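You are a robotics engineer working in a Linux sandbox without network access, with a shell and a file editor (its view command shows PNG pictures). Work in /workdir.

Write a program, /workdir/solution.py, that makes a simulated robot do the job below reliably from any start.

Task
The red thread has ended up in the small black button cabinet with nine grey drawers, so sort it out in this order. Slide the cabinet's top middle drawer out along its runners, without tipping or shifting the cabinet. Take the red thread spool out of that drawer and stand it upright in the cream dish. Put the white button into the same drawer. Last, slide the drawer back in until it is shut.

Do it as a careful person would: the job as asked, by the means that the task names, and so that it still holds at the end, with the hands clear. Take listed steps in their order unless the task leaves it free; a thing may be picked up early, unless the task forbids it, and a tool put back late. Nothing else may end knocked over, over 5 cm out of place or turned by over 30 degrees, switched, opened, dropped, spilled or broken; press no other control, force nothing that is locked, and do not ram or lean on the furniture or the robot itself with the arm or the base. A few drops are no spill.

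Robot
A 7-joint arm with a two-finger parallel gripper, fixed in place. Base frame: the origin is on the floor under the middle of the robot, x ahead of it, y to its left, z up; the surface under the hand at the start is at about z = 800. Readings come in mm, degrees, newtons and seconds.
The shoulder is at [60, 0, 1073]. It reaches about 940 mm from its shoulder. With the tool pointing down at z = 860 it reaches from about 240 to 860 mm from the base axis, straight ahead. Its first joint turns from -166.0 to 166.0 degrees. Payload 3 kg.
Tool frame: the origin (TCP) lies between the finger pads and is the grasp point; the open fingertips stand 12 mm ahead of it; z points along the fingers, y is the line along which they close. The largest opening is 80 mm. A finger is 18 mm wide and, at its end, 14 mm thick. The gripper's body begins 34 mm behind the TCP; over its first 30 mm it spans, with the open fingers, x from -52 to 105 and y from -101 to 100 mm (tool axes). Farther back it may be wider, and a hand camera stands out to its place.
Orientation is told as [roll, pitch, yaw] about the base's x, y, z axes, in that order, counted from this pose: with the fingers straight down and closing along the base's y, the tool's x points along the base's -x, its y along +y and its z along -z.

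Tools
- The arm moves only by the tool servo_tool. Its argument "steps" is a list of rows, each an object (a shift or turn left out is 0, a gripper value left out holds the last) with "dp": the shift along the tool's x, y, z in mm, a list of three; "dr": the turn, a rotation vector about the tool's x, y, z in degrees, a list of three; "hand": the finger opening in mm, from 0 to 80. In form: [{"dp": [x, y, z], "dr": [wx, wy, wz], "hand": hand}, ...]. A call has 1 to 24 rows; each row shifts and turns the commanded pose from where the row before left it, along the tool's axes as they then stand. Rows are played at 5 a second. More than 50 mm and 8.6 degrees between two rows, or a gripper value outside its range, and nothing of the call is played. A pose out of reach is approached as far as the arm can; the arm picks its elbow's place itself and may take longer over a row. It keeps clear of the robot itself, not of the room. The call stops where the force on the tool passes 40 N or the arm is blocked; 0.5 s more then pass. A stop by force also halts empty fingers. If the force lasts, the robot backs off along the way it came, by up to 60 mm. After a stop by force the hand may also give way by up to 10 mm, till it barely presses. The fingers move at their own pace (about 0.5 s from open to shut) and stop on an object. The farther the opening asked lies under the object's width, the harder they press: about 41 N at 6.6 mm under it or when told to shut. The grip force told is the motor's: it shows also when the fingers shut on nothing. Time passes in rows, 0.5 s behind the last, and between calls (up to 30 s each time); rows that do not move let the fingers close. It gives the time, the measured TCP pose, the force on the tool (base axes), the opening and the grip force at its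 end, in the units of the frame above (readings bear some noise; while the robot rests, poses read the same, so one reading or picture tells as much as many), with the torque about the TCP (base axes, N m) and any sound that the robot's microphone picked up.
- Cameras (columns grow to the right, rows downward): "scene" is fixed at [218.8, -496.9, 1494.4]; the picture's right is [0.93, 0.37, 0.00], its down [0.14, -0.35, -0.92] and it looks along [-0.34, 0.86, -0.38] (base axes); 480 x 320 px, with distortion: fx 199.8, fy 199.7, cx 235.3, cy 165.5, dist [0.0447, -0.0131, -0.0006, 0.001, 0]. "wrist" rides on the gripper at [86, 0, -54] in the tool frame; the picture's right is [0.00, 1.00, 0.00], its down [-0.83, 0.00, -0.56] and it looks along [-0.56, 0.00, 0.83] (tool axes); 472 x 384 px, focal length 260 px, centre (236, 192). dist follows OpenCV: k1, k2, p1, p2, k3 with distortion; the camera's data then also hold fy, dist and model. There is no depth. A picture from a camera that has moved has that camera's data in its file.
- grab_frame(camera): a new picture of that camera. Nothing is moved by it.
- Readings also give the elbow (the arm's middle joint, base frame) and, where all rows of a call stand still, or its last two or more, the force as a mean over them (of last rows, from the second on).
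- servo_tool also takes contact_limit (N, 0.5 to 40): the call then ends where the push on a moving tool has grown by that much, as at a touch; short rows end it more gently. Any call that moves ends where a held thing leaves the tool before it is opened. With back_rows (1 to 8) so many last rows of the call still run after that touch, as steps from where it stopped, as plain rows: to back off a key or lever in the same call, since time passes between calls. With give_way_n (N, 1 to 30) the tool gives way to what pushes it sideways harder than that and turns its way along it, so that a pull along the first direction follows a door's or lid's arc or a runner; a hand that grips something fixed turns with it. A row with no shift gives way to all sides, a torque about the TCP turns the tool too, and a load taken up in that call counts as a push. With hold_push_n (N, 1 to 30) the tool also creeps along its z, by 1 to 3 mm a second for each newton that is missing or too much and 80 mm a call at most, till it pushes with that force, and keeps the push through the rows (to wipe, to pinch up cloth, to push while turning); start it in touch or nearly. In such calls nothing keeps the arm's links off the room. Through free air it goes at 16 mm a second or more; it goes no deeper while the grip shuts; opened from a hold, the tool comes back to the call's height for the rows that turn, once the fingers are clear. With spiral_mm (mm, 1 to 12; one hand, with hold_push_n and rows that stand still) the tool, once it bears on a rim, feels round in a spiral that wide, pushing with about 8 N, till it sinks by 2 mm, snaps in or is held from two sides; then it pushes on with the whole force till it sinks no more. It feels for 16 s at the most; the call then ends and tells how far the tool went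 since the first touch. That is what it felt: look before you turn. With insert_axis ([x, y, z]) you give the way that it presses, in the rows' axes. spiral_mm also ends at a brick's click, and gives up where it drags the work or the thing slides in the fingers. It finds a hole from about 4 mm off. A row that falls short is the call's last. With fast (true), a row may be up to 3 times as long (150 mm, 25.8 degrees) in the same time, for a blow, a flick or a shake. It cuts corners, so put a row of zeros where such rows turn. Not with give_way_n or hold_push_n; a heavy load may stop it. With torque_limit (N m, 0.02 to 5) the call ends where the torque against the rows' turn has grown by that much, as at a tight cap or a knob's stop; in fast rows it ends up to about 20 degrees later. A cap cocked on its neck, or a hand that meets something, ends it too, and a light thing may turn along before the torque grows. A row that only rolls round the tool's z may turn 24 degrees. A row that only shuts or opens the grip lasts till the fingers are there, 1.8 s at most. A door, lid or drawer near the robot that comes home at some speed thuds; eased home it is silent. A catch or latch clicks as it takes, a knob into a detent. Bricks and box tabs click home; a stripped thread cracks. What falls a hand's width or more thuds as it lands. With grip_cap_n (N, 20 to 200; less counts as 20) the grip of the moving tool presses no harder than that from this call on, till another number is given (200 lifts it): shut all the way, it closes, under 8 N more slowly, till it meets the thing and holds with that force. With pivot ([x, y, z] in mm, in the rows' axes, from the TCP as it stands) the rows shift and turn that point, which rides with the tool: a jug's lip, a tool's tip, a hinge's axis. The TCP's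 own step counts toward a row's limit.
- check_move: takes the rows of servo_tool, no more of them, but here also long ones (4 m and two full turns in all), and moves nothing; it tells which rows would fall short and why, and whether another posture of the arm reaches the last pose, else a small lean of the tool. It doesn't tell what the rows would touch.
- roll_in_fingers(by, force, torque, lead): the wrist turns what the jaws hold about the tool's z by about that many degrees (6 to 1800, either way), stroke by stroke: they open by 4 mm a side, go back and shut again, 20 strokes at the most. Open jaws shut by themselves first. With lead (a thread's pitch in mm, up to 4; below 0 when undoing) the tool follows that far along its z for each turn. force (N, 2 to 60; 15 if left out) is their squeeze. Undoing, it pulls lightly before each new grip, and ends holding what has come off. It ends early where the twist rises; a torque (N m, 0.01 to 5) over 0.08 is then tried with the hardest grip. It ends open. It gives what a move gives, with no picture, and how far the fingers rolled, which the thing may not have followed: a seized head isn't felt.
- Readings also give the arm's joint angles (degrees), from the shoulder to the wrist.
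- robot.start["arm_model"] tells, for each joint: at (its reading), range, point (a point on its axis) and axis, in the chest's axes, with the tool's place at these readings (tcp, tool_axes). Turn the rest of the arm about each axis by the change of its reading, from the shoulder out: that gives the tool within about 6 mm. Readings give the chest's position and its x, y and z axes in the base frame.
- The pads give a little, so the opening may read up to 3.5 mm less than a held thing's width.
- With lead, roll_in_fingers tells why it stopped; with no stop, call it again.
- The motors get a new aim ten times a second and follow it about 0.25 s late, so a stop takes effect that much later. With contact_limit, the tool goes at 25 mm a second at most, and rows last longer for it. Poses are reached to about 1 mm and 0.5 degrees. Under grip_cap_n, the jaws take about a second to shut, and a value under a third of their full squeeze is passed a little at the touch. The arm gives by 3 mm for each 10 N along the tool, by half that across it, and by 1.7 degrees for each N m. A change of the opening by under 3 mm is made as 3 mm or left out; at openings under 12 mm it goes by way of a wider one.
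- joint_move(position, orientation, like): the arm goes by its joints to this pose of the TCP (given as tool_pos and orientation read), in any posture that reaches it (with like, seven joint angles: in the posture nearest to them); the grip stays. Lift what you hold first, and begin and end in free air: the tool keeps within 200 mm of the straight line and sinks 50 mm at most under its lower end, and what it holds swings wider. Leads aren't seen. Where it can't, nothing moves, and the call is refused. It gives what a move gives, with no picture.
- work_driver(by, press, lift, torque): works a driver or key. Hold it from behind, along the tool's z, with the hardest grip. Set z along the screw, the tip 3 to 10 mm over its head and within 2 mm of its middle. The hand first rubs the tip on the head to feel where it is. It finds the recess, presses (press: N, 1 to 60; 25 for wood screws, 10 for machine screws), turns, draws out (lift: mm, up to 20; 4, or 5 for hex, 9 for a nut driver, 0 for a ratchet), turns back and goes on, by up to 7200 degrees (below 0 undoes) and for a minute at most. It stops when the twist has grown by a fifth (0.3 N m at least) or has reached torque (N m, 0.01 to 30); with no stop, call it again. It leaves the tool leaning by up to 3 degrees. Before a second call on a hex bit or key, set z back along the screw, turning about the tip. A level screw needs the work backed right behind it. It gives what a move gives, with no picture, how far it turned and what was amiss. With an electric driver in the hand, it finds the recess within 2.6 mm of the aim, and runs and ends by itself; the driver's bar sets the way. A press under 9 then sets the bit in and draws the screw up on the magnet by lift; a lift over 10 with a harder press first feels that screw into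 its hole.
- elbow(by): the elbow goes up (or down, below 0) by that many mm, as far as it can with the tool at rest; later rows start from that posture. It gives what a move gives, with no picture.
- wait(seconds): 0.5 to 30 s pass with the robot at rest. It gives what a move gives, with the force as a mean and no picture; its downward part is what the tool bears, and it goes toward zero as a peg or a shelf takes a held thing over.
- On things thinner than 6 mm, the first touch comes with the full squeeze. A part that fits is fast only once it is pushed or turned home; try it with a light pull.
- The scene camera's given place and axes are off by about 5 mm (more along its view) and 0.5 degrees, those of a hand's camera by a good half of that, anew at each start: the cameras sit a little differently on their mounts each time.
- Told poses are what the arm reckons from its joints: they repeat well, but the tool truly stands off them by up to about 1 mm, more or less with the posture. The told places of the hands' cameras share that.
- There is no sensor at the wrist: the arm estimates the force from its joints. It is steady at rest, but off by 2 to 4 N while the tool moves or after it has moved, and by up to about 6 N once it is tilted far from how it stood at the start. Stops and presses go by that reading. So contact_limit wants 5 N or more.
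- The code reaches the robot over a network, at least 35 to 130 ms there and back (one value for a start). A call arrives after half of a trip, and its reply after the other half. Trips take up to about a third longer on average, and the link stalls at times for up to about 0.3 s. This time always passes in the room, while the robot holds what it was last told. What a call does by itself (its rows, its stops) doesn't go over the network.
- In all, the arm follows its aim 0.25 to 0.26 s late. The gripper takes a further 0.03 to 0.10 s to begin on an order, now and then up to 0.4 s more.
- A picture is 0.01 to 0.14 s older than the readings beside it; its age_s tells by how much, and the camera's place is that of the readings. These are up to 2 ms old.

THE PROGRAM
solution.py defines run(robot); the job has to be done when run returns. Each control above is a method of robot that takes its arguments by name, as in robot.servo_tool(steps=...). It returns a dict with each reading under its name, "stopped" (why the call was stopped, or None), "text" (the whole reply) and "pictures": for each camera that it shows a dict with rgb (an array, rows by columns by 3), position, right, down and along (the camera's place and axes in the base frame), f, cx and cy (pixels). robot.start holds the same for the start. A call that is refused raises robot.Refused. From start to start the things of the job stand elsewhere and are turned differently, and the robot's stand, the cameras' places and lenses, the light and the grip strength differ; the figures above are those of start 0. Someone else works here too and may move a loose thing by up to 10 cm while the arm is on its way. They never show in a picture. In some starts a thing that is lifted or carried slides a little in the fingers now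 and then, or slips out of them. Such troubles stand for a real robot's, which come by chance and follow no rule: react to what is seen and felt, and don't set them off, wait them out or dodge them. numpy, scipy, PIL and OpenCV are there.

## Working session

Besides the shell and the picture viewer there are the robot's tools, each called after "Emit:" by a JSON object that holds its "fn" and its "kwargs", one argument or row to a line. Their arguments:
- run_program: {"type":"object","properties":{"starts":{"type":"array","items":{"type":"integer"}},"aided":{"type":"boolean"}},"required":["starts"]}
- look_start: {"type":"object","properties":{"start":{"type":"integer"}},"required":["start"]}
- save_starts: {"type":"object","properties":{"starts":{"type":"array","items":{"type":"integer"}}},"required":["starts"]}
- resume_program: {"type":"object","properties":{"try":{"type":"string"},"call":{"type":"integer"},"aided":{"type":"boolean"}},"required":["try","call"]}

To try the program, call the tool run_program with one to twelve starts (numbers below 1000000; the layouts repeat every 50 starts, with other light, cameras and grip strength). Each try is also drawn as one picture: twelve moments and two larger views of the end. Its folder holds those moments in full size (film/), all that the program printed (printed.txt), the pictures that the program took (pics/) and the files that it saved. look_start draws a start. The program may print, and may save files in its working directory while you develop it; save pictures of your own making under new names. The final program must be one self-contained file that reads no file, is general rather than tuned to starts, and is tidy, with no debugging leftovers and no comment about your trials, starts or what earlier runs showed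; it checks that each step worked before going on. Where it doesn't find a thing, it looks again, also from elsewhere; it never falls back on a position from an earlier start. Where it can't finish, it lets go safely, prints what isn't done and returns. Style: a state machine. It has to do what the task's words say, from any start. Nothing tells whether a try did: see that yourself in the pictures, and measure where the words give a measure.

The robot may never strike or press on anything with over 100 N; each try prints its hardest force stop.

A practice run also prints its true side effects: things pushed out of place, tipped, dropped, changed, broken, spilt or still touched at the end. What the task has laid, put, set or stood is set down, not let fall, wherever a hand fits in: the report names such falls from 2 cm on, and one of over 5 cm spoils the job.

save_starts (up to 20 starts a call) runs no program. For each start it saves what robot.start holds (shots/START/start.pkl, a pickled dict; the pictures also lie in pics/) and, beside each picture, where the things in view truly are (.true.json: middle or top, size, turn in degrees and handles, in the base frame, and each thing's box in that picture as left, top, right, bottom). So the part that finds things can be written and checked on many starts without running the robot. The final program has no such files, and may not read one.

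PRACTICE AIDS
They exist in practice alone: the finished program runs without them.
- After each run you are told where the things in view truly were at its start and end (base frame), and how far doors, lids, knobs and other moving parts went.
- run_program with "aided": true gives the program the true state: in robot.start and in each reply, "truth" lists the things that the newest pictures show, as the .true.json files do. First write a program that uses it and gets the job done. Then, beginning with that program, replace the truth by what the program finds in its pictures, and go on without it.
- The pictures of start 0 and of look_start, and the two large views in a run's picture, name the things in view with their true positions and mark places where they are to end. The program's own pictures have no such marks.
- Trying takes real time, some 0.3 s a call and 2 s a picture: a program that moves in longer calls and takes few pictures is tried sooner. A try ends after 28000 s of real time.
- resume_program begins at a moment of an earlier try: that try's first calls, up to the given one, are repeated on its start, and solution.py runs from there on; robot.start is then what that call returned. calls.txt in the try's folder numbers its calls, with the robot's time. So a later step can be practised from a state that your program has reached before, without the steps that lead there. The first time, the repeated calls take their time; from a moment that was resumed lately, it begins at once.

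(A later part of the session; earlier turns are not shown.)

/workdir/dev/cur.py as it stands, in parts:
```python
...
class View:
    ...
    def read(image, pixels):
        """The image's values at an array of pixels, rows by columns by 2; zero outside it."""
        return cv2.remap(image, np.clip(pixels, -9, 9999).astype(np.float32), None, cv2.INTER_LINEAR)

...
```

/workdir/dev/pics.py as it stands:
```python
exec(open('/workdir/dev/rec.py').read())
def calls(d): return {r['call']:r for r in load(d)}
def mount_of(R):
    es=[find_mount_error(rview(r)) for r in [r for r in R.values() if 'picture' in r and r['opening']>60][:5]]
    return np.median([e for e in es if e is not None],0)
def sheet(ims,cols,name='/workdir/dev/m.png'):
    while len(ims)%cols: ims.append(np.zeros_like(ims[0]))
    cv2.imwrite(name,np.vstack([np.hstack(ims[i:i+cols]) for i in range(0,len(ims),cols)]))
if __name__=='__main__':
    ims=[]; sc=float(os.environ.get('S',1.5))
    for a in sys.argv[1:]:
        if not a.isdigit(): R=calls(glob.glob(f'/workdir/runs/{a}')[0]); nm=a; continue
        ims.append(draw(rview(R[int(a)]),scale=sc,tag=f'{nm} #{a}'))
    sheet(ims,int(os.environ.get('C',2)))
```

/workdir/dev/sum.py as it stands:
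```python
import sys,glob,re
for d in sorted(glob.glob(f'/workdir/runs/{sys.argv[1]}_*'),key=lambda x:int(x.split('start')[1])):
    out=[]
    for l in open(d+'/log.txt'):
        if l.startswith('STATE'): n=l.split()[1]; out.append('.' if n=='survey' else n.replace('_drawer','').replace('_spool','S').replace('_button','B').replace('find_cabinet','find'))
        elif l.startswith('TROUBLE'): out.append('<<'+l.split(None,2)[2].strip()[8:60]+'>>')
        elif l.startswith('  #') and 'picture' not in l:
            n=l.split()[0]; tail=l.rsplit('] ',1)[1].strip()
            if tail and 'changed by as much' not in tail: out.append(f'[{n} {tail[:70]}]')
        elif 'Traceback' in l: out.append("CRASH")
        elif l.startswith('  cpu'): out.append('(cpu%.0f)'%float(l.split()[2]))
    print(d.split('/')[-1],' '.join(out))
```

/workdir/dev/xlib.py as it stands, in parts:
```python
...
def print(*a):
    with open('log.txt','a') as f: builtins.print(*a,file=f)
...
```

Emit:
{"fn": "run_program", "kwargs": {
  "starts": [165,166,167,168,169,170,171,172,173,174,175,211]
}}

```text
start 165: the program ran to its end; ended at 153 s after 116 calls; force stops 0; side effects: none; picture: runs/034_start165/film.png
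truly, at the start (base frame, mm): top centre drawer of the button cabinet middle [230.0, 668.0, 987.0], slid to 0.0 (shut 0.0, open 115.0); button dish top [239.0, 434.0, 806.0], turned 169.0 degrees; button middle [302.0, 339.0, 802.0], turned 31.0 degrees
truly, at the end (base frame, mm): top centre drawer of the button cabinet middle [230.0, 670.0, 987.0], slid to 0.0 (shut 0.0, open 115.0); thread spool middle [240.0, 443.0, 828.0], turned -60.0 degrees; button dish top [239.0, 434.0, 806.0], turned 169.0 degrees; top right drawer of the button cabinet middle [329.0, 670.0, 987.0], slid to 0.0 (shut 0.0, open 115.0); top left drawer of the button cabinet middle [132.0, 670.0, 987.0], slid to 0.0 (shut 0.0, open 115.0); button dish middle [239.0, 434.0, 813.0], turned 169.0 degrees; middle centre drawer of the button cabinet middle [230.0, 670.0, 908.0], slid to 0.0 (shut 0.0, open 115.0); button cabinet middle [230.0, 677.0, 920.0], turned -90.0 degrees; middle right drawer of the button cabinet middle [329.0, 670.0, 908.0], slid to 0.0 (shut 0.0, open 115.0); middle left drawer of the button cabinet middle [132.0, 670.0, 908.0], slid to 0.0 (shut 0.0, open 115.0); bottom centre drawer of the button cabinet middle [230.0, 670.0, 830.0], slid to 0.0 (shut 0.0, open 115.0); button middle [450.0, 370.0, 802.0], turned -90.0 degrees; bottom right drawer of the button cabinet middle [329.0, 670.0, 830.0], slid to 0.0 (shut 0.0, open 115.0); bottom left drawer of the button cabinet middle [132.0, 670.0, 830.0], slid to 0.0 (shut 0.0, open 115.0)
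truly, parts that move: top centre drawer of the button cabinet slides from 0 (shut) to 115 (open) mm: 0 at the start, 0 to 108 on the way, 0 at the end; top left drawer of the button cabinet slides from 0 (shut) to 115 (open) mm: 0 at the start, 0 to 0 on the way, 0 at the end; top right drawer of the button cabinet slides from 0 (shut) to 115 (open) mm: 0 at the start, 0 to 0 on the way, 0 at the end; middle centre drawer of the button cabinet slides from 0 (shut) to 115 (open) mm: 0 at the start, 0 to 0 on the way, 0 at the end; middle left drawer of the button cabinet slides from 0 (shut) to 115 (open) mm: 0 at the start, 0 to 0 on the way, 0 at the end; middle right drawer of the button cabinet slides from 0 (shut) to 115 (open) mm: 0 at the start, 0 to 0 on the way, 0 at the end; bottom centre drawer of the button cabinet slides from 0 (shut) to 115 (open) mm: 0 at the start, 0 to 0 on the way, 0 at the end; bottom left drawer of the button cabinet slides from 0 (shut) to 115 (open) mm: 0 at the start, 0 to 0 on the way, 0 at the end
Done: the spool stands in the dish, the white button is in the drawer, and the drawer is shut.

start 166: the program ran to its end; ended at 138 s after 101 calls; force stops 0; side effects: none; picture: runs/034_start166/film.png
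truly, at the start (base frame, mm): top centre drawer of the button cabinet middle [280.0, 718.0, 987.0], slid to 0.0 (shut 0.0, open 115.0); button dish top [350.0, 538.0, 806.0], turned -176.0 degrees; button middle [301.0, 381.0, 802.0], turned -86.0 degrees; top left drawer of the button cabinet middle [181.0, 718.0, 987.0], slid to 0.0 (shut 0.0, open 115.0); top right drawer of the button cabinet middle [379.0, 718.0, 987.0], slid to 0.0 (shut 0.0, open 115.0); middle left drawer of the button cabinet middle [181.0, 718.0, 908.0], slid to 0.0 (shut 0.0, open 115.0); middle centre drawer of the button cabinet middle [280.0, 718.0, 908.0], slid to 0.0 (shut 0.0, open 115.0); button cabinet middle [280.0, 725.0, 920.0], turned -90.0 degrees
truly, at the end (base frame, mm): top centre drawer of the button cabinet middle [279.0, 724.0, 987.0], slid to 0.1 (shut 0.0, open 115.0); thread spool middle [349.0, 537.0, 828.0], turned -99.0 degrees; button dish top [350.0, 538.0, 806.0], turned -176.0 degrees; top right drawer of the button cabinet middle [378.0, 724.0, 987.0], slid to 0.0 (shut 0.0, open 115.0); top left drawer of the button cabinet middle [180.0, 725.0, 987.0], slid to 0.0 (shut 0.0, open 115.0); button middle [280.0, 755.0, 968.0], turned -91.0 degrees; middle centre drawer of the button cabinet middle [279.0, 724.0, 908.0], slid to 0.0 (shut 0.0, open 115.0); button dish middle [350.0, 538.0, 813.0], turned -176.0 degrees; button cabinet middle [279.0, 731.0, 920.0], turned -90.0 degrees; middle right drawer of the button cabinet middle [378.0, 724.0, 908.0], slid to 0.0 (shut 0.0, open 115.0); middle left drawer of the button cabinet middle [180.0, 725.0, 908.0], slid to 0.0 (shut 0.0, open 115.0); bottom centre drawer of the button cabinet middle [279.0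, 724.0, 830.0], slid to 0.0 (shut 0.0, open 115.0); button middle [500.0, 420.0, 802.0], turned -90.0 degrees; bottom right drawer of the button cabinet middle [378.0, 724.0, 830.0], slid to 0.0 (shut 0.0, open 115.0); bottom left drawer of the button cabinet middle [180.0, 725.0, 830.0], slid to 0.0 (shut 0.0, open 115.0)
truly, parts that move: top centre drawer of the button cabinet slides from 0 (shut) to 115 (open) mm: 0 at the start, 0 to 111.5 on the way, 0.1 at the end; top left drawer of the button cabinet slides from 0 (shut) to 115 (open) mm: 0 at the start, 0 to 0 on the way, 0 at the end; top right drawer of the button cabinet slides from 0 (shut) to 115 (open) mm: 0 at the start, 0 to 0 on the way, 0 at the end; middle left drawer of the button cabinet slides from 0 (shut) to 115 (open) mm: 0 at the start, 0 to 0 on the way, 0 at the end; middle centre drawer of the button cabinet slides from 0 (shut) to 115 (open) mm: 0 at the start, 0 to 0 on the way, 0 at the end; middle right drawer of the button cabinet slides from 0 (shut) to 115 (open) mm: 0 at the start, 0 to 0 on the way, 0 at the end; bottom centre drawer of the button cabinet slides from 0 (shut) to 115 (open) mm: 0 at the start, 0 to 0 on the way, 0 at the end; bottom left drawer of the button cabinet slides from 0 (shut) to 115 (open) mm: 0 at the start, 0 to 0 on the way, 0 at the end
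Done: the spool stands in the dish, the white button is in the drawer, and the drawer is shut.

start 167: the program ran to its end; ended at 141 s after 101 calls; force stops 0; side effects: none; picture: runs/034_start167/film.png
truly, at the start (base frame, mm): top centre drawer of the button cabinet middle [230.0, 768.0, 987.0], slid to 0.0 (shut 0.0, open 115.0); button dish top [215.0, 600.0, 806.0], turned 95.0 degrees; button middle [73.0, 644.0, 802.0], turned 53.0 degrees; top centre drawer of the button cabinet top [230.0, 752.0, 965.0], turned -90.0 degrees
truly, at the end (base frame, mm): top centre drawer of the button cabinet middle [231.0, 769.0, 987.0], slid to 0.0 (shut 0.0, open 115.0); thread spool middle [215.0, 600.0, 828.0], turned -113.0 degrees; button dish top [215.0, 600.0, 806.0], turned 95.0 degrees; top left drawer of the button cabinet middle [132.0, 770.0, 987.0], slid to 0.0 (shut 0.0, open 115.0); top right drawer of the button cabinet middle [329.0, 768.0, 987.0], slid to 0.0 (shut 0.0, open 115.0); button dish middle [215.0, 600.0, 813.0], turned 95.0 degrees; middle centre drawer of the button cabinet middle [231.0, 769.0, 908.0], slid to 0.0 (shut 0.0, open 115.0); button cabinet middle [231.0, 776.0, 920.0], turned -91.0 degrees; middle left drawer of the button cabinet middle [132.0, 770.0, 908.0], slid to 0.0 (shut 0.0, open 115.0); middle right drawer of the button cabinet middle [329.0, 768.0, 908.0], slid to 0.0 (shut 0.0, open 115.0); bottom centre drawer of the button cabinet middle [231.0, 769.0, 830.0], slid to 0.0 (shut 0.0, open 115.0); button middle [450.0, 470.0, 802.0], turned -90.0 degrees; bottom left drawer of the button cabinet middle [132.0, 770.0, 830.0], slid to 0.0 (shut 0.0, open 115.0); bottom right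 drawer of the button cabinet middle [329.0, 768.0, 830.0], slid to 0.0 (shut 0.0, open 115.0)
truly, parts that move: top centre drawer of the button cabinet slides from 0 (shut) to 115 (open) mm: 0 at the start, 0 to 107.9 on the way, 0 at the end; top right drawer of the button cabinet slides from 0 (shut) to 115 (open) mm: 0 at the start, 0 to 0 on the way, 0 at the end; top left drawer of the button cabinet slides from 0 (shut) to 115 (open) mm: 0 at the start, 0 to 0 on the way, 0 at the end; middle centre drawer of the button cabinet slides from 0 (shut) to 115 (open) mm: 0 at the start, 0 to 0 on the way, 0 at the end; middle right drawer of the button cabinet slides from 0 (shut) to 115 (open) mm: 0 at the start, 0 to 0 on the way, 0 at the end; middle left drawer of the button cabinet slides from 0 (shut) to 115 (open) mm: 0 at the start, 0 to 0 on the way, 0 at the end; bottom centre drawer of the button cabinet slides from 0 (shut) to 115 (open) mm: 0 at the start, 0 to 0 on the way, 0 at the end; bottom right drawer of the button cabinet slides from 0 (shut) to 115 (open) mm: 0 at the start, 0 to 0 on the way, 0 at the end
Done: the spool stands in the dish, the white button is in the drawer, and the drawer is shut.

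start 168: the program ran to its end; ended at 143 s after 101 calls; force stops 0; side effects: none; picture: runs/034_start168/film.png
truly, at the start (base frame, mm): top centre drawer of the button cabinet middle [230.0, 718.0, 987.0], slid to 0.0 (shut 0.0, open 115.0); button dish top [206.0, 526.0, 806.0], turned -12.0 degrees; button middle [70.0, 410.0, 802.0], turned -4.0 degrees; top left drawer of the button cabinet middle [131.0, 718.0, 987.0], slid to 0.0 (shut 0.0, open 115.0)
truly, at the end (base frame, mm): top centre drawer of the button cabinet middle [229.0, 719.0, 987.0], slid to 0.0 (shut 0.0, open 115.0); thread spool middle [207.0, 525.0, 828.0], turned -122.0 degrees; button dish top [206.0, 526.0, 806.0], turned -12.0 degrees; top right drawer of the button cabinet middle [328.0, 718.0, 987.0], slid to 0.0 (shut 0.0, open 115.0); top left drawer of the button cabinet middle [130.0, 720.0, 987.0], slid to 0.0 (shut 0.0, open 115.0); button middle [229.0, 750.0, 968.0], turned -91.0 degrees; button dish middle [206.0, 526.0, 813.0], turned -12.0 degrees; middle centre drawer of the button cabinet middle [229.0, 719.0, 908.0], slid to 0.0 (shut 0.0, open 115.0); button cabinet middle [229.0, 726.0, 920.0], turned -90.0 degrees; middle right drawer of the button cabinet middle [328.0, 718.0, 908.0], slid to 0.0 (shut 0.0, open 115.0); middle left drawer of the button cabinet middle [130.0, 720.0, 908.0], slid to 0.0 (shut 0.0, open 115.0); bottom centre drawer of the button cabinet middle [229.0, 719.0, 830.0], slid to 0.0 (shut 0.0, open 115.0); button middle [450.0, 420.0, 802.0], turned -90.0 degrees; bottom right drawer of the button cabinet middle [328.0, 718.0, 830.0], slid to 0.0 (shut 0.0, open 115.0); bottom left drawer of the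 button cabinet middle [130.0, 720.0, 830.0], slid to 0.0 (shut 0.0, open 115.0)
truly, parts that move: top centre drawer of the button cabinet slides from 0 (shut) to 115 (open) mm: 0 at the start, 0 to 109.4 on the way, 0 at the end; top left drawer of the button cabinet slides from 0 (shut) to 115 (open) mm: 0 at the start, 0 to 0 on the way, 0 at the end; top right drawer of the button cabinet slides from 0 (shut) to 115 (open) mm: 0 at the start, 0 to 0 on the way, 0 at the end; middle centre drawer of the button cabinet slides from 0 (shut) to 115 (open) mm: 0 at the start, 0 to 0 on the way, 0 at the end; middle right drawer of the button cabinet slides from 0 (shut) to 115 (open) mm: 0 at the start, 0 to 0 on the way, 0 at the end; middle left drawer of the button cabinet slides from 0 (shut) to 115 (open) mm: 0 at the start, 0 to 0 on the way, 0 at the end; bottom centre drawer of the button cabinet slides from 0 (shut) to 115 (open) mm: 0 at the start, 0 to 0 on the way, 0 at the end; bottom right drawer of the button cabinet slides from 0 (shut) to 115 (open) mm: 0 at the start, 0 to 0 on the way, 0 at the end
Done: the spool stands in the dish, the white button is in the drawer, and the drawer is shut.

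start 169: the program ran to its end; ended at 134 s after 100 calls; force stops 0; side effects: none; picture: runs/034_start169/film.png
truly, at the start (base frame, mm): top centre drawer of the button cabinet middle [330.0, 768.0, 987.0], slid to 0.0 (shut 0.0, open 115.0); button dish top [307.0, 554.0, 806.0], turned 169.0 degrees; button middle [368.0, 461.0, 802.0], turned -148.0 degrees; top left drawer of the button cabinet middle [231.0, 768.0, 987.0], slid to 0.0 (shut 0.0, open 115.0)
truly, at the end (base frame, mm): top centre drawer of the button cabinet middle [330.0, 769.0, 987.0], slid to 0.0 (shut 0.0, open 115.0); thread spool middle [307.0, 552.0, 828.0], turned -111.0 degrees; button dish top [307.0, 554.0, 806.0], turned 169.0 degrees; top right drawer of the button cabinet middle [429.0, 769.0, 987.0], slid to 0.0 (shut 0.0, open 115.0); top left drawer of the button cabinet middle [231.0, 769.0, 987.0], slid to 0.0 (shut 0.0, open 115.0); button middle [330.0, 801.0, 968.0], turned -90.0 degrees; button dish middle [307.0, 554.0, 813.0], turned 169.0 degrees; middle centre drawer of the button cabinet middle [330.0, 769.0, 908.0], slid to 0.0 (shut 0.0, open 115.0); button cabinet middle [330.0, 776.0, 920.0], turned -90.0 degrees; middle right drawer of the button cabinet middle [429.0, 769.0, 908.0], slid to 0.0 (shut 0.0, open 115.0); middle left drawer of the button cabinet middle [231.0, 769.0, 908.0], slid to 0.0 (shut 0.0, open 115.0); bottom centre drawer of the button cabinet middle [330.0, 769.0, 830.0], slid to 0.0 (shut 0.0, open 115.0); button middle [550.0, 470.0, 802.0], turned -90.0 degrees; bottom right drawer of the button cabinet middle [429.0, 769.0, 830.0], slid to 0.0 (shut 0.0, open 115.0); bottom left drawer of the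 button cabinet middle [231.0, 769.0, 830.0], slid to 0.0 (shut 0.0, open 115.0)
truly, parts that move: top centre drawer of the button cabinet slides from 0 (shut) to 115 (open) mm: 0 at the start, 0 to 109.8 on the way, 0 at the end; top left drawer of the button cabinet slides from 0 (shut) to 115 (open) mm: 0 at the start, 0 to 0 on the way, 0 at the end; top right drawer of the button cabinet slides from 0 (shut) to 115 (open) mm: 0 at the start, 0 to 0 on the way, 0 at the end; middle centre drawer of the button cabinet slides from 0 (shut) to 115 (open) mm: 0 at the start, 0 to 0 on the way, 0 at the end; middle right drawer of the button cabinet slides from 0 (shut) to 115 (open) mm: 0 at the start, 0 to 0 on the way, 0 at the end; middle left drawer of the button cabinet slides from 0 (shut) to 115 (open) mm: 0 at the start, 0 to 0 on the way, 0 at the end; bottom centre drawer of the button cabinet slides from 0 (shut) to 115 (open) mm: 0 at the start, 0 to 0 on the way, 0 at the end; bottom right drawer of the button cabinet slides from 0 (shut) to 115 (open) mm: 0 at the start, 0 to 0 on the way, 0 at the end
Done: the spool stands in the dish, the white button is in the drawer, and the drawer is shut.

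start 170: the program ran to its end; ended at 176 s after 122 calls; force stops 0; side effects: none; picture: runs/034_start170/film.png
truly, at the start (base frame, mm): top centre drawer of the button cabinet middle [330.0, 768.0, 987.0], slid to 0.0 (shut 0.0, open 115.0); button dish top [392.0, 548.0, 806.0], turned -162.0 degrees; button middle [342.0, 641.0, 802.0], turned 143.0 degrees; top centre drawer of the button cabinet top [330.0, 752.0, 965.0], turned -90.0 degrees
truly, at the end (base frame, mm): top centre drawer of the button cabinet middle [329.0, 769.0, 987.0], slid to 0.1 (shut 0.0, open 115.0); thread spool middle [392.0, 547.0, 828.0], turned -119.0 degrees; button dish top [392.0, 548.0, 806.0], turned -162.0 degrees; top left drawer of the button cabinet middle [231.0, 769.0, 987.0], slid to 0.0 (shut 0.0, open 115.0); top right drawer of the button cabinet middle [428.0, 769.0, 987.0], slid to 0.0 (shut 0.0, open 115.0); button dish middle [392.0, 548.0, 813.0], turned -162.0 degrees; middle centre drawer of the button cabinet middle [329.0, 769.0, 908.0], slid to 0.0 (shut 0.0, open 115.0); button cabinet middle [329.0, 776.0, 920.0], turned -90.0 degrees; middle left drawer of the button cabinet middle [231.0, 769.0, 908.0], slid to 0.0 (shut 0.0, open 115.0); middle right drawer of the button cabinet middle [428.0, 769.0, 908.0], slid to 0.0 (shut 0.0, open 115.0); bottom centre drawer of the button cabinet middle [329.0, 769.0, 830.0], slid to 0.0 (shut 0.0, open 115.0); button middle [550.0, 470.0, 802.0], turned -90.0 degrees; bottom left drawer of the button cabinet middle [231.0, 769.0, 830.0], slid to 0.0 (shut 0.0, open 115.0); bottom right drawer of the button cabinet middle [428.0, 769.0, 830.0], slid to 0.0 (shut 0.0, open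 115.0)
truly, parts that move: top centre drawer of the button cabinet slides from 0 (shut) to 115 (open) mm: 0 at the start, 0 to 110.4 on the way, 0.1 at the end; top right drawer of the button cabinet slides from 0 (shut) to 115 (open) mm: 0 at the start, 0 to 0 on the way, 0 at the end; top left drawer of the button cabinet slides from 0 (shut) to 115 (open) mm: 0 at the start, 0 to 0 on the way, 0 at the end; middle centre drawer of the button cabinet slides from 0 (shut) to 115 (open) mm: 0 at the start, 0 to 0 on the way, 0 at the end; middle right drawer of the button cabinet slides from 0 (shut) to 115 (open) mm: 0 at the start, 0 to 0 on the way, 0 at the end; middle left drawer of the button cabinet slides from 0 (shut) to 115 (open) mm: 0 at the start, 0 to 0 on the way, 0 at the end; bottom centre drawer of the button cabinet slides from 0 (shut) to 115 (open) mm: 0 at the start, 0 to 0 on the way, 0 at the end; bottom right drawer of the button cabinet slides from 0 (shut) to 115 (open) mm: 0 at the start, 0 to 0 on the way, 0 at the end
Done: the spool stands in the dish, the white button is in the drawer, and the drawer is shut.

start 171: the program ran to its end; ended at 149 s after 106 calls; force stops 0; side effects: none; picture: runs/034_start171/film.png
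truly, at the start (base frame, mm): top centre drawer of the button cabinet middle [330.0, 718.0, 987.0], slid to 0.0 (shut 0.0, open 115.0); button dish top [401.0, 442.0, 806.0], turned -66.0 degrees; button middle [276.0, 603.0, 802.0], turned 99.0 degrees; top left drawer of the button cabinet middle [231.0, 718.0, 987.0], slid to 0.0 (shut 0.0, open 115.0)
truly, at the end (base frame, mm): top centre drawer of the button cabinet middle [330.0, 721.0, 987.0], slid to 0.0 (shut 0.0, open 115.0); thread spool middle [401.0, 443.0, 828.0], turned -107.0 degrees; button dish top [401.0, 442.0, 806.0], turned -66.0 degrees; top right drawer of the button cabinet middle [429.0, 721.0, 987.0], slid to 0.0 (shut 0.0, open 115.0); top left drawer of the button cabinet middle [231.0, 721.0, 987.0], slid to 0.0 (shut 0.0, open 115.0); button dish middle [401.0, 442.0, 813.0], turned -66.0 degrees; middle centre drawer of the button cabinet middle [330.0, 721.0, 908.0], slid to 0.0 (shut 0.0, open 115.0); button cabinet middle [330.0, 728.0, 920.0], turned -90.0 degrees; middle right drawer of the button cabinet middle [429.0, 721.0, 908.0], slid to 0.0 (shut 0.0, open 115.0); middle left drawer of the button cabinet middle [231.0, 721.0, 908.0], slid to 0.0 (shut 0.0, open 115.0); bottom centre drawer of the button cabinet middle [330.0, 721.0, 830.0], slid to 0.0 (shut 0.0, open 115.0); button middle [550.0, 420.0, 802.0], turned -90.0 degrees; bottom right drawer of the button cabinet middle [429.0, 721.0, 830.0], slid to 0.0 (shut 0.0, open 115.0); bottom left drawer of the button cabinet middle [231.0, 721.0, 830.0], slid to 0.0 (shut 0.0, open 115.0)
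truly, parts that move: top centre drawer of the button cabinet slides from 0 (shut) to 115 (open) mm: 0 at the start, 0 to 110 on the way, 0 at the end; top left drawer of the button cabinet slides from 0 (shut) to 115 (open) mm: 0 at the start, 0 to 0 on the way, 0 at the end; top right drawer of the button cabinet slides from 0 (shut) to 115 (open) mm: 0 at the start, 0 to 0 on the way, 0 at the end; middle centre drawer of the button cabinet slides from 0 (shut) to 115 (open) mm: 0 at the start, 0 to 0 on the way, 0 at the end; middle right drawer of the button cabinet slides from 0 (shut) to 115 (open) mm: 0 at the start, 0 to 0 on the way, 0 at the end; middle left drawer of the button cabinet slides from 0 (shut) to 115 (open) mm: 0 at the start, 0 to 0 on the way, 0 at the end; bottom centre drawer of the button cabinet slides from 0 (shut) to 115 (open) mm: 0 at the start, 0 to 0 on the way, 0 at the end; bottom right drawer of the button cabinet slides from 0 (shut) to 115 (open) mm: 0 at the start, 0 to 0 on the way, 0 at the end
Done: the spool stands in the dish, the white button is in the drawer, and the drawer is shut.

start 172: the program ran to its end; ended at 40 s after 25 calls; force stops 0; side effects: none; picture: runs/034_start172/film.png
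truly, at the start (base frame, mm): top centre drawer of the button cabinet middle [330.0, 718.0, 987.0], slid to 0.0 (shut 0.0, open 115.0); button dish top [377.0, 470.0, 806.0], turned -10.0 degrees; button middle [318.0, 615.0, 802.0], turned 5.0 degrees; top left drawer of the button cabinet middle [231.0, 718.0, 987.0], slid to 0.0 (shut 0.0, open 115.0); top right drawer of the button cabinet middle [429.0, 718.0, 987.0], slid to 0.0 (shut 0.0, open 115.0)
truly, at the end (base frame, mm): top centre drawer of the button cabinet middle [330.0, 718.0, 987.0], slid to 0.0 (shut 0.0, open 115.0); thread spool middle [330.0, 695.0, 988.0], turned -90.0 degrees; button dish top [377.0, 470.0, 806.0], turned -10.0 degrees; button middle [300.0, 634.0, 802.0], turned 3.0 degrees; top left drawer of the button cabinet middle [231.0, 718.0, 987.0], slid to 0.0 (shut 0.0, open 115.0); top right drawer of the button cabinet middle [429.0, 718.0, 987.0], slid to 0.0 (shut 0.0, open 115.0); button dish middle [377.0, 470.0, 813.0], turned -10.0 degrees; middle centre drawer of the button cabinet middle [330.0, 718.0, 908.0], slid to 0.0 (shut 0.0, open 115.0); button cabinet middle [330.0, 725.0, 920.0], turned -90.0 degrees; middle left drawer of the button cabinet middle [231.0, 718.0, 908.0], slid to 0.0 (shut 0.0, open 115.0); middle right drawer of the button cabinet middle [429.0, 718.0, 908.0], slid to 0.0 (shut 0.0, open 115.0); bottom centre drawer of the button cabinet middle [330.0, 718.0, 830.0], slid to 0.0 (shut 0.0, open 115.0); button middle [550.0, 420.0, 802.0], turned -90.0 degrees; bottom left drawer of the button cabinet middle [231.0, 718.0, 830.0], slid to 0.0 (shut 0.0, open 115.0); bottom right drawer of the button cabinet middle [429.0, 718.0, 830.0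], slid to 0.0 (shut 0.0, open 115.0)
truly, parts that move: top centre drawer of the button cabinet slides from 0 (shut) to 115 (open) mm: 0 at the start, 0 to 0 on the way, 0 at the end; top left drawer of the button cabinet slides from 0 (shut) to 115 (open) mm: 0 at the start, 0 to 0 on the way, 0 at the end; top right drawer of the button cabinet slides from 0 (shut) to 115 (open) mm: 0 at the start, 0 to 0 on the way, 0 at the end; middle centre drawer of the button cabinet slides from 0 (shut) to 115 (open) mm: 0 at the start, 0 to 0 on the way, 0 at the end; middle right drawer of the button cabinet slides from 0 (shut) to 115 (open) mm: 0 at the start, 0 to 0 on the way, 0 at the end; middle left drawer of the button cabinet slides from 0 (shut) to 115 (open) mm: 0 at the start, 0 to 0 on the way, 0 at the end; bottom centre drawer of the button cabinet slides from 0 (shut) to 115 (open) mm: 0 at the start, 0 to 0 on the way, 0 at the end; bottom right drawer of the button cabinet slides from 0 (shut) to 115 (open) mm: 0 at the start, 0 to 0 on the way, 0 at the end
Stopping, as the hand does not fit in where it is needed.
Not done, or not seen to be done: standing the spool in the dish, putting the white button into the drawer.

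start 173: the program ran to its end; ended at 115 s after 83 calls; force stops 0; side effects: none; picture: runs/034_start173/film.png
truly, at the start (base frame, mm): top centre drawer of the button cabinet middle [280.0, 668.0, 987.0], slid to 0.0 (shut 0.0, open 115.0); button dish top [375.0, 422.0, 806.0], turned 93.0 degrees
truly, at the end (base frame, mm): top centre drawer of the button cabinet middle [281.0, 670.0, 987.0], slid to 0.0 (shut 0.0, open 115.0); thread spool middle [375.0, 421.0, 828.0], turned -176.0 degrees; button dish top [375.0, 422.0, 806.0], turned 93.0 degrees; top right drawer of the button cabinet middle [380.0, 671.0, 987.0], slid to 0.0 (shut 0.0, open 115.0); top left drawer of the button cabinet middle [182.0, 669.0, 987.0], slid to 0.0 (shut 0.0, open 115.0); button middle [280.0, 701.0, 968.0], turned -90.0 degrees; middle centre drawer of the button cabinet middle [281.0, 670.0, 908.0], slid to 0.0 (shut 0.0, open 115.0); button dish middle [375.0, 422.0, 813.0], turned 93.0 degrees; button cabinet middle [281.0, 677.0, 920.0], turned -90.0 degrees; middle right drawer of the button cabinet middle [380.0, 671.0, 908.0], slid to 0.0 (shut 0.0, open 115.0); middle left drawer of the button cabinet middle [182.0, 669.0, 908.0], slid to 0.0 (shut 0.0, open 115.0); bottom centre drawer of the button cabinet middle [281.0, 670.0, 830.0], slid to 0.0 (shut 0.0, open 115.0); button middle [500.0, 370.0, 802.0], turned -90.0 degrees; bottom right drawer of the button cabinet middle [380.0, 671.0, 830.0], slid to 0.0 (shut 0.0, open 115.0); bottom left drawer of the button cabinet middle [182.0, 669.0, 830.0], slid to 0.0 (shut 0.0, open 115.0)
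truly, parts that move: top centre drawer of the button cabinet slides from 0 (shut) to 115 (open) mm: 0 at the start, 0 to 110.1 on the way, 0 at the end; top right drawer of the button cabinet slides from 0 (shut) to 115 (open) mm: 0 at the start, 0 to 0 on the way, 0 at the end; top left drawer of the button cabinet slides from 0 (shut) to 115 (open) mm: 0 at the start, 0 to 0 on the way, 0 at the end; middle centre drawer of the button cabinet slides from 0 (shut) to 115 (open) mm: 0 at the start, 0 to 0 on the way, 0 at the end; middle right drawer of the button cabinet slides from 0 (shut) to 115 (open) mm: 0 at the start, 0 to 0 on the way, 0 at the end; middle left drawer of the button cabinet slides from 0 (shut) to 115 (open) mm: 0 at the start, 0 to 0 on the way, 0 at the end; bottom centre drawer of the button cabinet slides from 0 (shut) to 115 (open) mm: 0 at the start, 0 to 0 on the way, 0 at the end; bottom right drawer of the button cabinet slides from 0 (shut) to 115 (open) mm: 0 at the start, 0 to 0 on the way, 0 at the end
Done: the spool stands in the dish, the white button is in the drawer, and the drawer is shut.

start 174: the program ran to its end; ended at 160 s after 109 calls; force stops 0; side effects: none; picture: runs/034_start174/film.png
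truly, at the start (base frame, mm): top centre drawer of the button cabinet middle [230.0, 718.0, 987.0], slid to 0.0 (shut 0.0, open 115.0); thread spool middle [230.0, 695.0, 988.0], turned -90.0 degrees; button dish top [322.0, 547.0, 806.0], turned 47.0 degrees; button middle [129.0, 565.0, 802.0], turned -76.0 degrees
truly, at the end (base frame, mm): top centre drawer of the button cabinet middle [232.0, 719.0, 987.0], slid to 0.0 (shut 0.0, open 115.0); thread spool middle [317.0, 538.0, 828.0], turned -148.0 degrees; button dish top [322.0, 547.0, 806.0], turned 47.0 degrees; top left drawer of the button cabinet middle [133.0, 718.0, 987.0], slid to 0.0 (shut 0.0, open 115.0); top right drawer of the button cabinet middle [331.0, 720.0, 987.0], slid to 0.0 (shut 0.0, open 115.0); middle centre drawer of the button cabinet middle [232.0, 719.0, 908.0], slid to 0.0 (shut 0.0, open 115.0); button cabinet middle [232.0, 726.0, 920.0], turned -90.0 degrees; button dish middle [322.0, 547.0, 813.0], turned 47.0 degrees; middle left drawer of the button cabinet middle [133.0, 718.0, 908.0], slid to 0.0 (shut 0.0, open 115.0); middle right drawer of the button cabinet middle [331.0, 720.0, 908.0], slid to 0.0 (shut 0.0, open 115.0); button middle [450.0, 420.0, 802.0], turned -90.0 degrees; bottom centre drawer of the button cabinet middle [232.0, 719.0, 830.0], slid to 0.0 (shut 0.0, open 115.0); bottom left drawer of the button cabinet middle [133.0, 718.0, 830.0], slid to 0.0 (shut 0.0, open 115.0); bottom right drawer of the button cabinet middle [331.0, 720.0, 830.0], slid to 0.0 (shut 0.0, open 115.0)
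truly, parts that move: top centre drawer of the button cabinet slides from 0 (shut) to 115 (open) mm: 0 at the start, 0 to 109.8 on the way, 0 at the end; top right drawer of the button cabinet slides from 0 (shut) to 115 (open) mm: 0 at the start, 0 to 0 on the way, 0 at the end; top left drawer of the button cabinet slides from 0 (shut) to 115 (open) mm: 0 at the start, 0 to 0 on the way, 0 at the end; middle centre drawer of the button cabinet slides from 0 (shut) to 115 (open) mm: 0 at the start, 0 to 0 on the way, 0 at the end; middle right drawer of the button cabinet slides from 0 (shut) to 115 (open) mm: 0 at the start, 0 to 0 on the way, 0 at the end; middle left drawer of the button cabinet slides from 0 (shut) to 115 (open) mm: 0 at the start, 0 to 0 on the way, 0 at the end; bottom centre drawer of the button cabinet slides from 0 (shut) to 115 (open) mm: 0 at the start, 0 to 0 on the way, 0 at the end; bottom right drawer of the button cabinet slides from 0 (shut) to 115 (open) mm: 0 at the start, 0 to 0 on the way, 0 at the end
Done: the spool stands in the dish, the white button is in the drawer, and the drawer is shut.

start 175: the program ran to its end; ended at 149 s after 115 calls; force stops 0; side effects: none; picture: runs/034_start175/film.png
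truly, at the start (base frame, mm): top centre drawer of the button cabinet middle [330.0, 668.0, 987.0], slid to 0.0 (shut 0.0, open 115.0); button dish top [294.0, 454.0, 806.0], turned -116.0 degrees; button middle [238.0, 356.0, 802.0], turned 68.0 degrees
truly, at the end (base frame, mm): top centre drawer of the button cabinet middle [329.0, 666.0, 987.0], slid to 0.5 (shut 0.0, open 115.0); thread spool middle [292.0, 453.0, 828.0], turned -118.0 degrees; button dish top [294.0, 454.0, 806.0], turned -116.0 degrees; top right drawer of the button cabinet middle [428.0, 666.0, 987.0], slid to 0.0 (shut 0.0, open 115.0); top left drawer of the button cabinet middle [230.0, 667.0, 987.0], slid to 0.0 (shut 0.0, open 115.0); button middle [330.0, 696.0, 968.0], turned -91.0 degrees; button dish middle [294.0, 454.0, 813.0], turned -116.0 degrees; middle centre drawer of the button cabinet middle [329.0, 667.0, 908.0], slid to 0.0 (shut 0.0, open 115.0); button cabinet middle [329.0, 673.0, 920.0], turned -90.0 degrees; middle right drawer of the button cabinet middle [428.0, 666.0, 908.0], slid to 0.0 (shut 0.0, open 115.0); middle left drawer of the button cabinet middle [230.0, 667.0, 908.0], slid to 0.0 (shut 0.0, open 115.0); bottom centre drawer of the button cabinet middle [329.0, 667.0, 830.0], slid to 0.0 (shut 0.0, open 115.0); button middle [550.0, 370.0, 802.0], turned -90.0 degrees; bottom right drawer of the button cabinet middle [428.0, 666.0, 830.0], slid to 0.0 (shut 0.0, open 115.0); bottom left drawer of the button cabinet middle [230.0, 667.0, 830.0], slid to 0.0 (shut 0.0, open 115.0)
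truly, parts that move: top centre drawer of the button cabinet slides from 0 (shut) to 115 (open) mm: 0 at the start, 0 to 107.8 on the way, 0.5 at the end; top left drawer of the button cabinet slides from 0 (shut) to 115 (open) mm: 0 at the start, 0 to 0 on the way, 0 at the end; top right drawer of the button cabinet slides from 0 (shut) to 115 (open) mm: 0 at the start, 0 to 0 on the way, 0 at the end; middle centre drawer of the button cabinet slides from 0 (shut) to 115 (open) mm: 0 at the start, 0 to 0 on the way, 0 at the end; middle left drawer of the button cabinet slides from 0 (shut) to 115 (open) mm: 0 at the start, 0 to 0 on the way, 0 at the end; middle right drawer of the button cabinet slides from 0 (shut) to 115 (open) mm: 0 at the start, 0 to 0 on the way, 0 at the end; bottom centre drawer of the button cabinet slides from 0 (shut) to 115 (open) mm: 0 at the start, 0 to 0 on the way, 0 at the end; bottom left drawer of the button cabinet slides from 0 (shut) to 115 (open) mm: 0 at the start, 0 to 0 on the way, 0 at the end
Done: the spool stands in the dish, the white button is in the drawer, and the drawer is shut.

start 211: the program ran to its end; ended at 194 s after 126 calls; force stops 0; side effects: none; picture: runs/034_start211/film.png
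truly, at the start (base frame, mm): top centre drawer of the button cabinet middle [280.0, 668.0, 987.0], slid to 0.0 (shut 0.0, open 115.0); button dish top [200.0, 472.0, 806.0], turned -106.0 degrees; button middle [159.0, 562.0, 802.0], turned 98.0 degrees; top left drawer of the button cabinet middle [181.0, 668.0, 987.0], slid to 0.0 (shut 0.0, open 115.0)
truly, at the end (base frame, mm): top centre drawer of the button cabinet middle [279.0, 670.0, 987.0], slid to 0.0 (shut 0.0, open 115.0); thread spool middle [199.0, 471.0, 828.0], turned -128.0 degrees; button dish top [200.0, 472.0, 806.0], turned -106.0 degrees; top right drawer of the button cabinet middle [377.0, 669.0, 987.0], slid to 0.0 (shut 0.0, open 115.0); top left drawer of the button cabinet middle [180.0, 671.0, 987.0], slid to 0.0 (shut 0.0, open 115.0); middle centre drawer of the button cabinet middle [279.0, 670.0, 908.0], slid to 0.0 (shut 0.0, open 115.0); button dish middle [200.0, 472.0, 813.0], turned -106.0 degrees; button cabinet middle [279.0, 676.0, 920.0], turned -91.0 degrees; middle right drawer of the button cabinet middle [377.0, 669.0, 908.0], slid to 0.0 (shut 0.0, open 115.0); middle left drawer of the button cabinet middle [180.0, 671.0, 908.0], slid to 0.0 (shut 0.0, open 115.0); bottom centre drawer of the button cabinet middle [279.0, 670.0, 830.0], slid to 0.0 (shut 0.0, open 115.0); button middle [500.0, 370.0, 802.0], turned -90.0 degrees; bottom right drawer of the button cabinet middle [377.0, 669.0, 830.0], slid to 0.0 (shut 0.0, open 115.0); bottom left drawer of the button cabinet middle [180.0, 671.0, 830.0], slid to 0.0 (shut 0.0, open 115.0)
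truly, parts that move: top centre drawer of the button cabinet slides from 0 (shut) to 115 (open) mm: 0 at the start, 0 to 109.5 on the way, 0 at the end; top left drawer of the button cabinet slides from 0 (shut) to 115 (open) mm: 0 at the start, 0 to 0 on the way, 0 at the end; top right drawer of the button cabinet slides from 0 (shut) to 115 (open) mm: 0 at the start, 0 to 0 on the way, 0 at the end; middle centre drawer of the button cabinet slides from 0 (shut) to 115 (open) mm: 0 at the start, 0 to 0 on the way, 0 at the end; middle left drawer of the button cabinet slides from 0 (shut) to 115 (open) mm: 0 at the start, 0 to 0 on the way, 0 at the end; middle right drawer of the button cabinet slides from 0 (shut) to 115 (open) mm: 0 at the start, 0 to 0 on the way, 0 at the end; bottom centre drawer of the button cabinet slides from 0 (shut) to 115 (open) mm: 0 at the start, 0 to 0 on the way, 0 at the end; bottom left drawer of the button cabinet slides from 0 (shut) to 115 (open) mm: 0 at the start, 0 to 0 on the way, 0 at the end
Done: the spool stands in the dish, the white button is in the drawer, and the drawer is shut.
```

```bash
cd /workdir; python3 dev/sum.py 034; sed -e 's/ q \[[^]]*\] / /; s/stopped in row \([0-9]*\): the force.*/STOP\1/; s/ baskets.*//' runs/034_start172/log.txt | cut -c1-190 | head -30; C=3 S=1 python3 dev/pics.py 034_start172 5 7 11
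```

```text
034_start165 find . pull spread . takeS standS parkS pickS standS . pickB <<'the button was not gripped')>> . pickB putB . shut [#111 heard: thud] .
034_start166 find . pull spread . takeS standS parkS pickS standS . pickB putB . shut [#96 heard: thud] .
034_start167 find . pull spread . takeS standS parkS pickS standS . pickB putB . shut [#96 heard: thud] .
034_start168 find . pull spread . takeS standS parkS pickS (cpu6) standS . pickB putB . shut [#96 heard: thud] .
034_start169 find . pull spread . takeS standS parkS pickS standS . pickB putB . shut [#95 heard: thud] .
034_start170 find . pickB parkB . pull spread . takeS standS parkS pickS standS . pickB putB . shut [#117 heard: thud] .
034_start171 find . pickB parkB . pull spread . takeS standS . pickB putB . shut .
034_start172 find . pickB <<'the button was not gripped')>> . pickB make_room <<'the hand does not fit in where it is needed')>> . pickB make_room <<'the hand does not fit in where it is needed')>> . pickB make_room <<'the hand does not fit in where it is needed')>> . pickB make_room <<'the hand does not fit in where it is needed')>> give_up
034_start173 find . pull spread . takeS standS . pickB putB . shut [#78 heard: thud] .
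034_start174 find . pull spread . takeS standS parkS pickS (cpu5) standS . pickB putB . shut .
034_start175 find . pull spread . takeS standS parkS pickS standS . pickB <<'the button was not gripped')>> . pickB putB . shut .
034_start211 find . pickB parkB (cpu17) . [#25 out of reach, approached as far as the arm can: row 7 (row 7: joint 6 ] pull spread . takeS standS parkS pickS standS . pickB putB . shut [#121 heard: thud] .
  #1 picture 
STATE find_cabinet
  #2 joint 3.0 [214.8, 372.2, 1290.1] [0, 0, 85] F [-1.5, 1.2, 0.5] op 80.0 
  #3 picture 
STATE survey
  #4 servo 6.7 [331.2, 458.7, 1151.4] [0, 8, 90] F [-1.8, 0.2, -0.7] op 80.0 
  #5 picture 
  SEEN cab [330.3, 645.1, 800.8, 0.0] d 0.65 dish [376.8, 470.0, 807.3] [46.3, -175.1, 6.5] button [318.2, 615.5, 802.8] [-12.1, -29.5, 2.0] spool None
STATE pick_button
  #6 servo 11.5 [295.7, 583.1, 865.8] [0, -31, 90] F [-1.9, 0.8, -1.4] op 80.0 
  #7 picture 
  #8 servo 12.6 [295.5, 597.4, 844.9] [0, -31, 90] F [-3.0, 1.2, 0.0] op 80.0 
  #9 servo 14.2 [295.1, 609.9, 822.5] [0, -31, 90] F [-0.9, 2.9, -0.3] op 80.0 
  #10 servo 15.3 [295.7, 610.1, 819.5] [0, -31, 90] F [-1.3, 2.3, -0.3] op 80.0 
  #11 servo 18.0 [296.3, 609.7, 814.9] [0, -31, 90] F [-0.6, 0.9, 0.5] op 80.0 STOP11
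  #12 servo 19.6 [296.2, 609.7, 814.9] [0, -31, 90] F [-1.5, 0.2, 1.8] op 80.0 STOP4
  #13 servo 20.4 [296.3, 609.9, 815.0] [0, -31, 90] F [-1.1, 2.3, 0.4] op 80.0 
  #14 servo 21.8 [296.4, 609.8, 814.9] [0, -31, 90] F [-0.4, 0.6, 1.1] op 0.0 
  #15 servo 23.1 [296.0, 609.6, 814.9] [0, -31, 90] F [-0.1, 1.8, 1.6] op 79.8 
  #16 servo 24.5 [295.7, 579.3, 866.9] [0, -31, 90] F [-1.7, 1.9, -0.6] op 79.8 
TROUBLE pick_button Trouble('the button was not gripped')
STATE survey
  #17 servo 27.3 [327.3, 460.3, 1150.8] [0, 8, 90] F [0.4, 0.2, 0.4] op 79.8 
  #18 picture 
  SEEN cab [330.6, 645.0, 800.8, -0.1] d 0.31 dish [377.1, 470.0, 807.3] [46.8, -174.9, 6.5] button [300.3, 633.3, 802.8] [-30.2, -11.7, 2.0] spool None
STATE pick_button
STATE make_room
TROUBLE make_room Trouble('the hand does not fit in where it is needed')
STATE survey
  #19 servo 31.1 [328.6, 461.5, 1151.7] [0, 8, 90] F [-0.3, 0.8, 1.0] op 79.8 Traceback (most recent call last):
  File "/workdir/dev/pics.py", line 13, in <module>
    ims.append(draw(rview(R[int(a)]),scale=sc,tag=f'{nm} #{a}'))
                    ~~~~~^^^^^^^^^^^
  File "<string>", line 14, in rview
KeyError: 'picture'
```

View /workdir/dev/m.png

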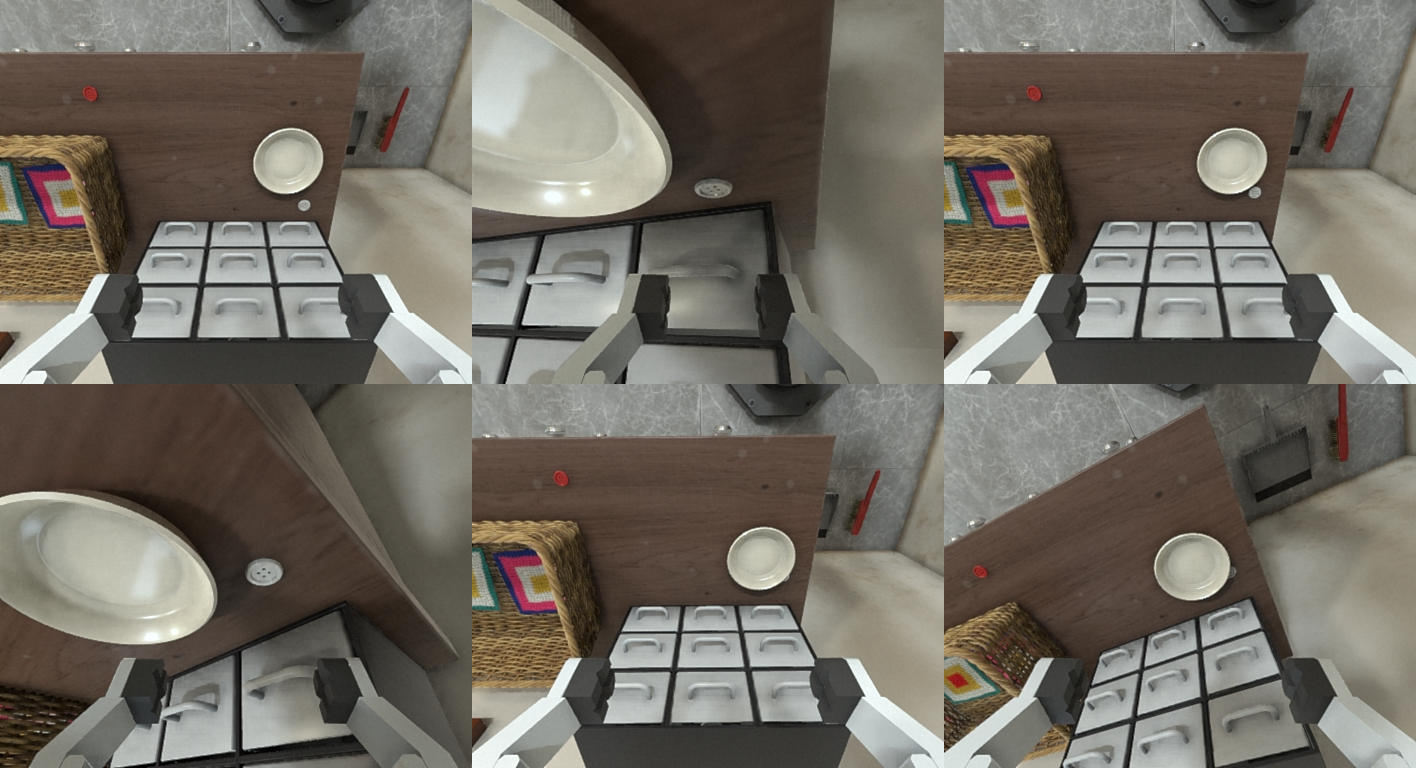

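```bash
cd /workdir; for s in 034_start165 034_start175 025_start146; do echo == $s; grep -B16 -A5 "not gripped" runs/$s/log.txt | sed -e 's/ q \[[^]]*\] / /; s/stopped in row \([0-9]*\): the force.*/STOP\1/; s/ spool .*//; s/SEEN cab.*button/SEEN button/; s/ F \[[^]]*\]//' | grep -v "picture\|STATE" | awk '/SEEN|STOP4|op 0.0|op [0-9]\.[0-9]|TROUBLE/' | cut -c1-120; done; python3 - <<'E'
import glob,re,numpy as np
from collections import defaultdict
st=defaultdict(lambda:[0,0])
for g in sorted(glob.glob('runs/0[123]*/log.txt')):
    if int(g[5:8])<13: continue
    t=open(g).read()
    for blk in t.split('STATE ')[1:]:
        if not blk.startswith('pick_button'): continue
        m=re.findall(r'servo [\d.]+ \[[^\]]*\] \[([^\]]*)\] F \[[^\]]*\] op ([\d.]+)',blk)
        if len(m)<7: continue
        stops=[l for l in blk.split('\n') if 'stopped in row' in l]
        if not stops: continue
        o=re.search(r'\] \[([^\]]*)\] F .* op ([\d.]+)',stops[-1])
        tilt=-int(o.group(1).split(',')[1]); op=int(round(float(o.group(2))/2)*2)
        st[(op,tilt)][0]+=1; st[(op,tilt)][1]+='not gripped' in blk
for k in sorted(st): print(k,st[k])
E
```

```text
== 034_start165
  SEEN button [302.4, 340.2, 803.6] [72.3, -255.7, 2.0]
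  #72 servo 94.3 [303.0, 339.6, 813.2] [0, 0, 55] op 33.6 STOP4
  #74 servo 96.0 [303.0, 339.7, 813.2] [0, 0, 55] op 0.0 
TROUBLE pick_button Trouble('the button was not gripped')
  SEEN button [399.3, 345.7, 803.6] [169.1, -251.2, 2.0]
== 034_start175
  SEEN button [236.6, 354.0, 802.1] [-89.7, -237.6, 2.0]
  #69 servo 90.5 [237.9, 354.6, 812.2] [0, 0, 65] op 33.9 STOP4
  #71 servo 92.2 [237.9, 354.6, 812.2] [0, 0, 65] op 0.0 
TROUBLE pick_button Trouble('the button was not gripped')
  SEEN button [319.5, 369.2, 801.7] [-6.9, -222.5, 2.0]
== 025_start146
  SEEN button [211.2, 467.1, 802.9] [-19.2, -133.0, 2.0]
  #12 servo 15.4 [213.2, 463.4, 812.9] [0, 0, 70] op 34.3 STOP4
  #14 servo 17.2 [213.2, 463.4, 812.9] [0, 0, 70] op 0.0 
TROUBLE pick_button Trouble('the button was not gripped')
  SEEN button [167.2, 556.0, 802.8] [-63.1, -43.7, 2.0]
(34, -30) [1, 0]
(34, 0) [52, 4]
(34, 15) [4, 0]
(34, 20) [9, 1]
(34, 24) [10, 0]
(34, 28) [5, 1]
(34, 31) [6, 0]
(60, 20) [1, 0]
(60, 31) [1, 0]
(80, 31) [2, 1]
```

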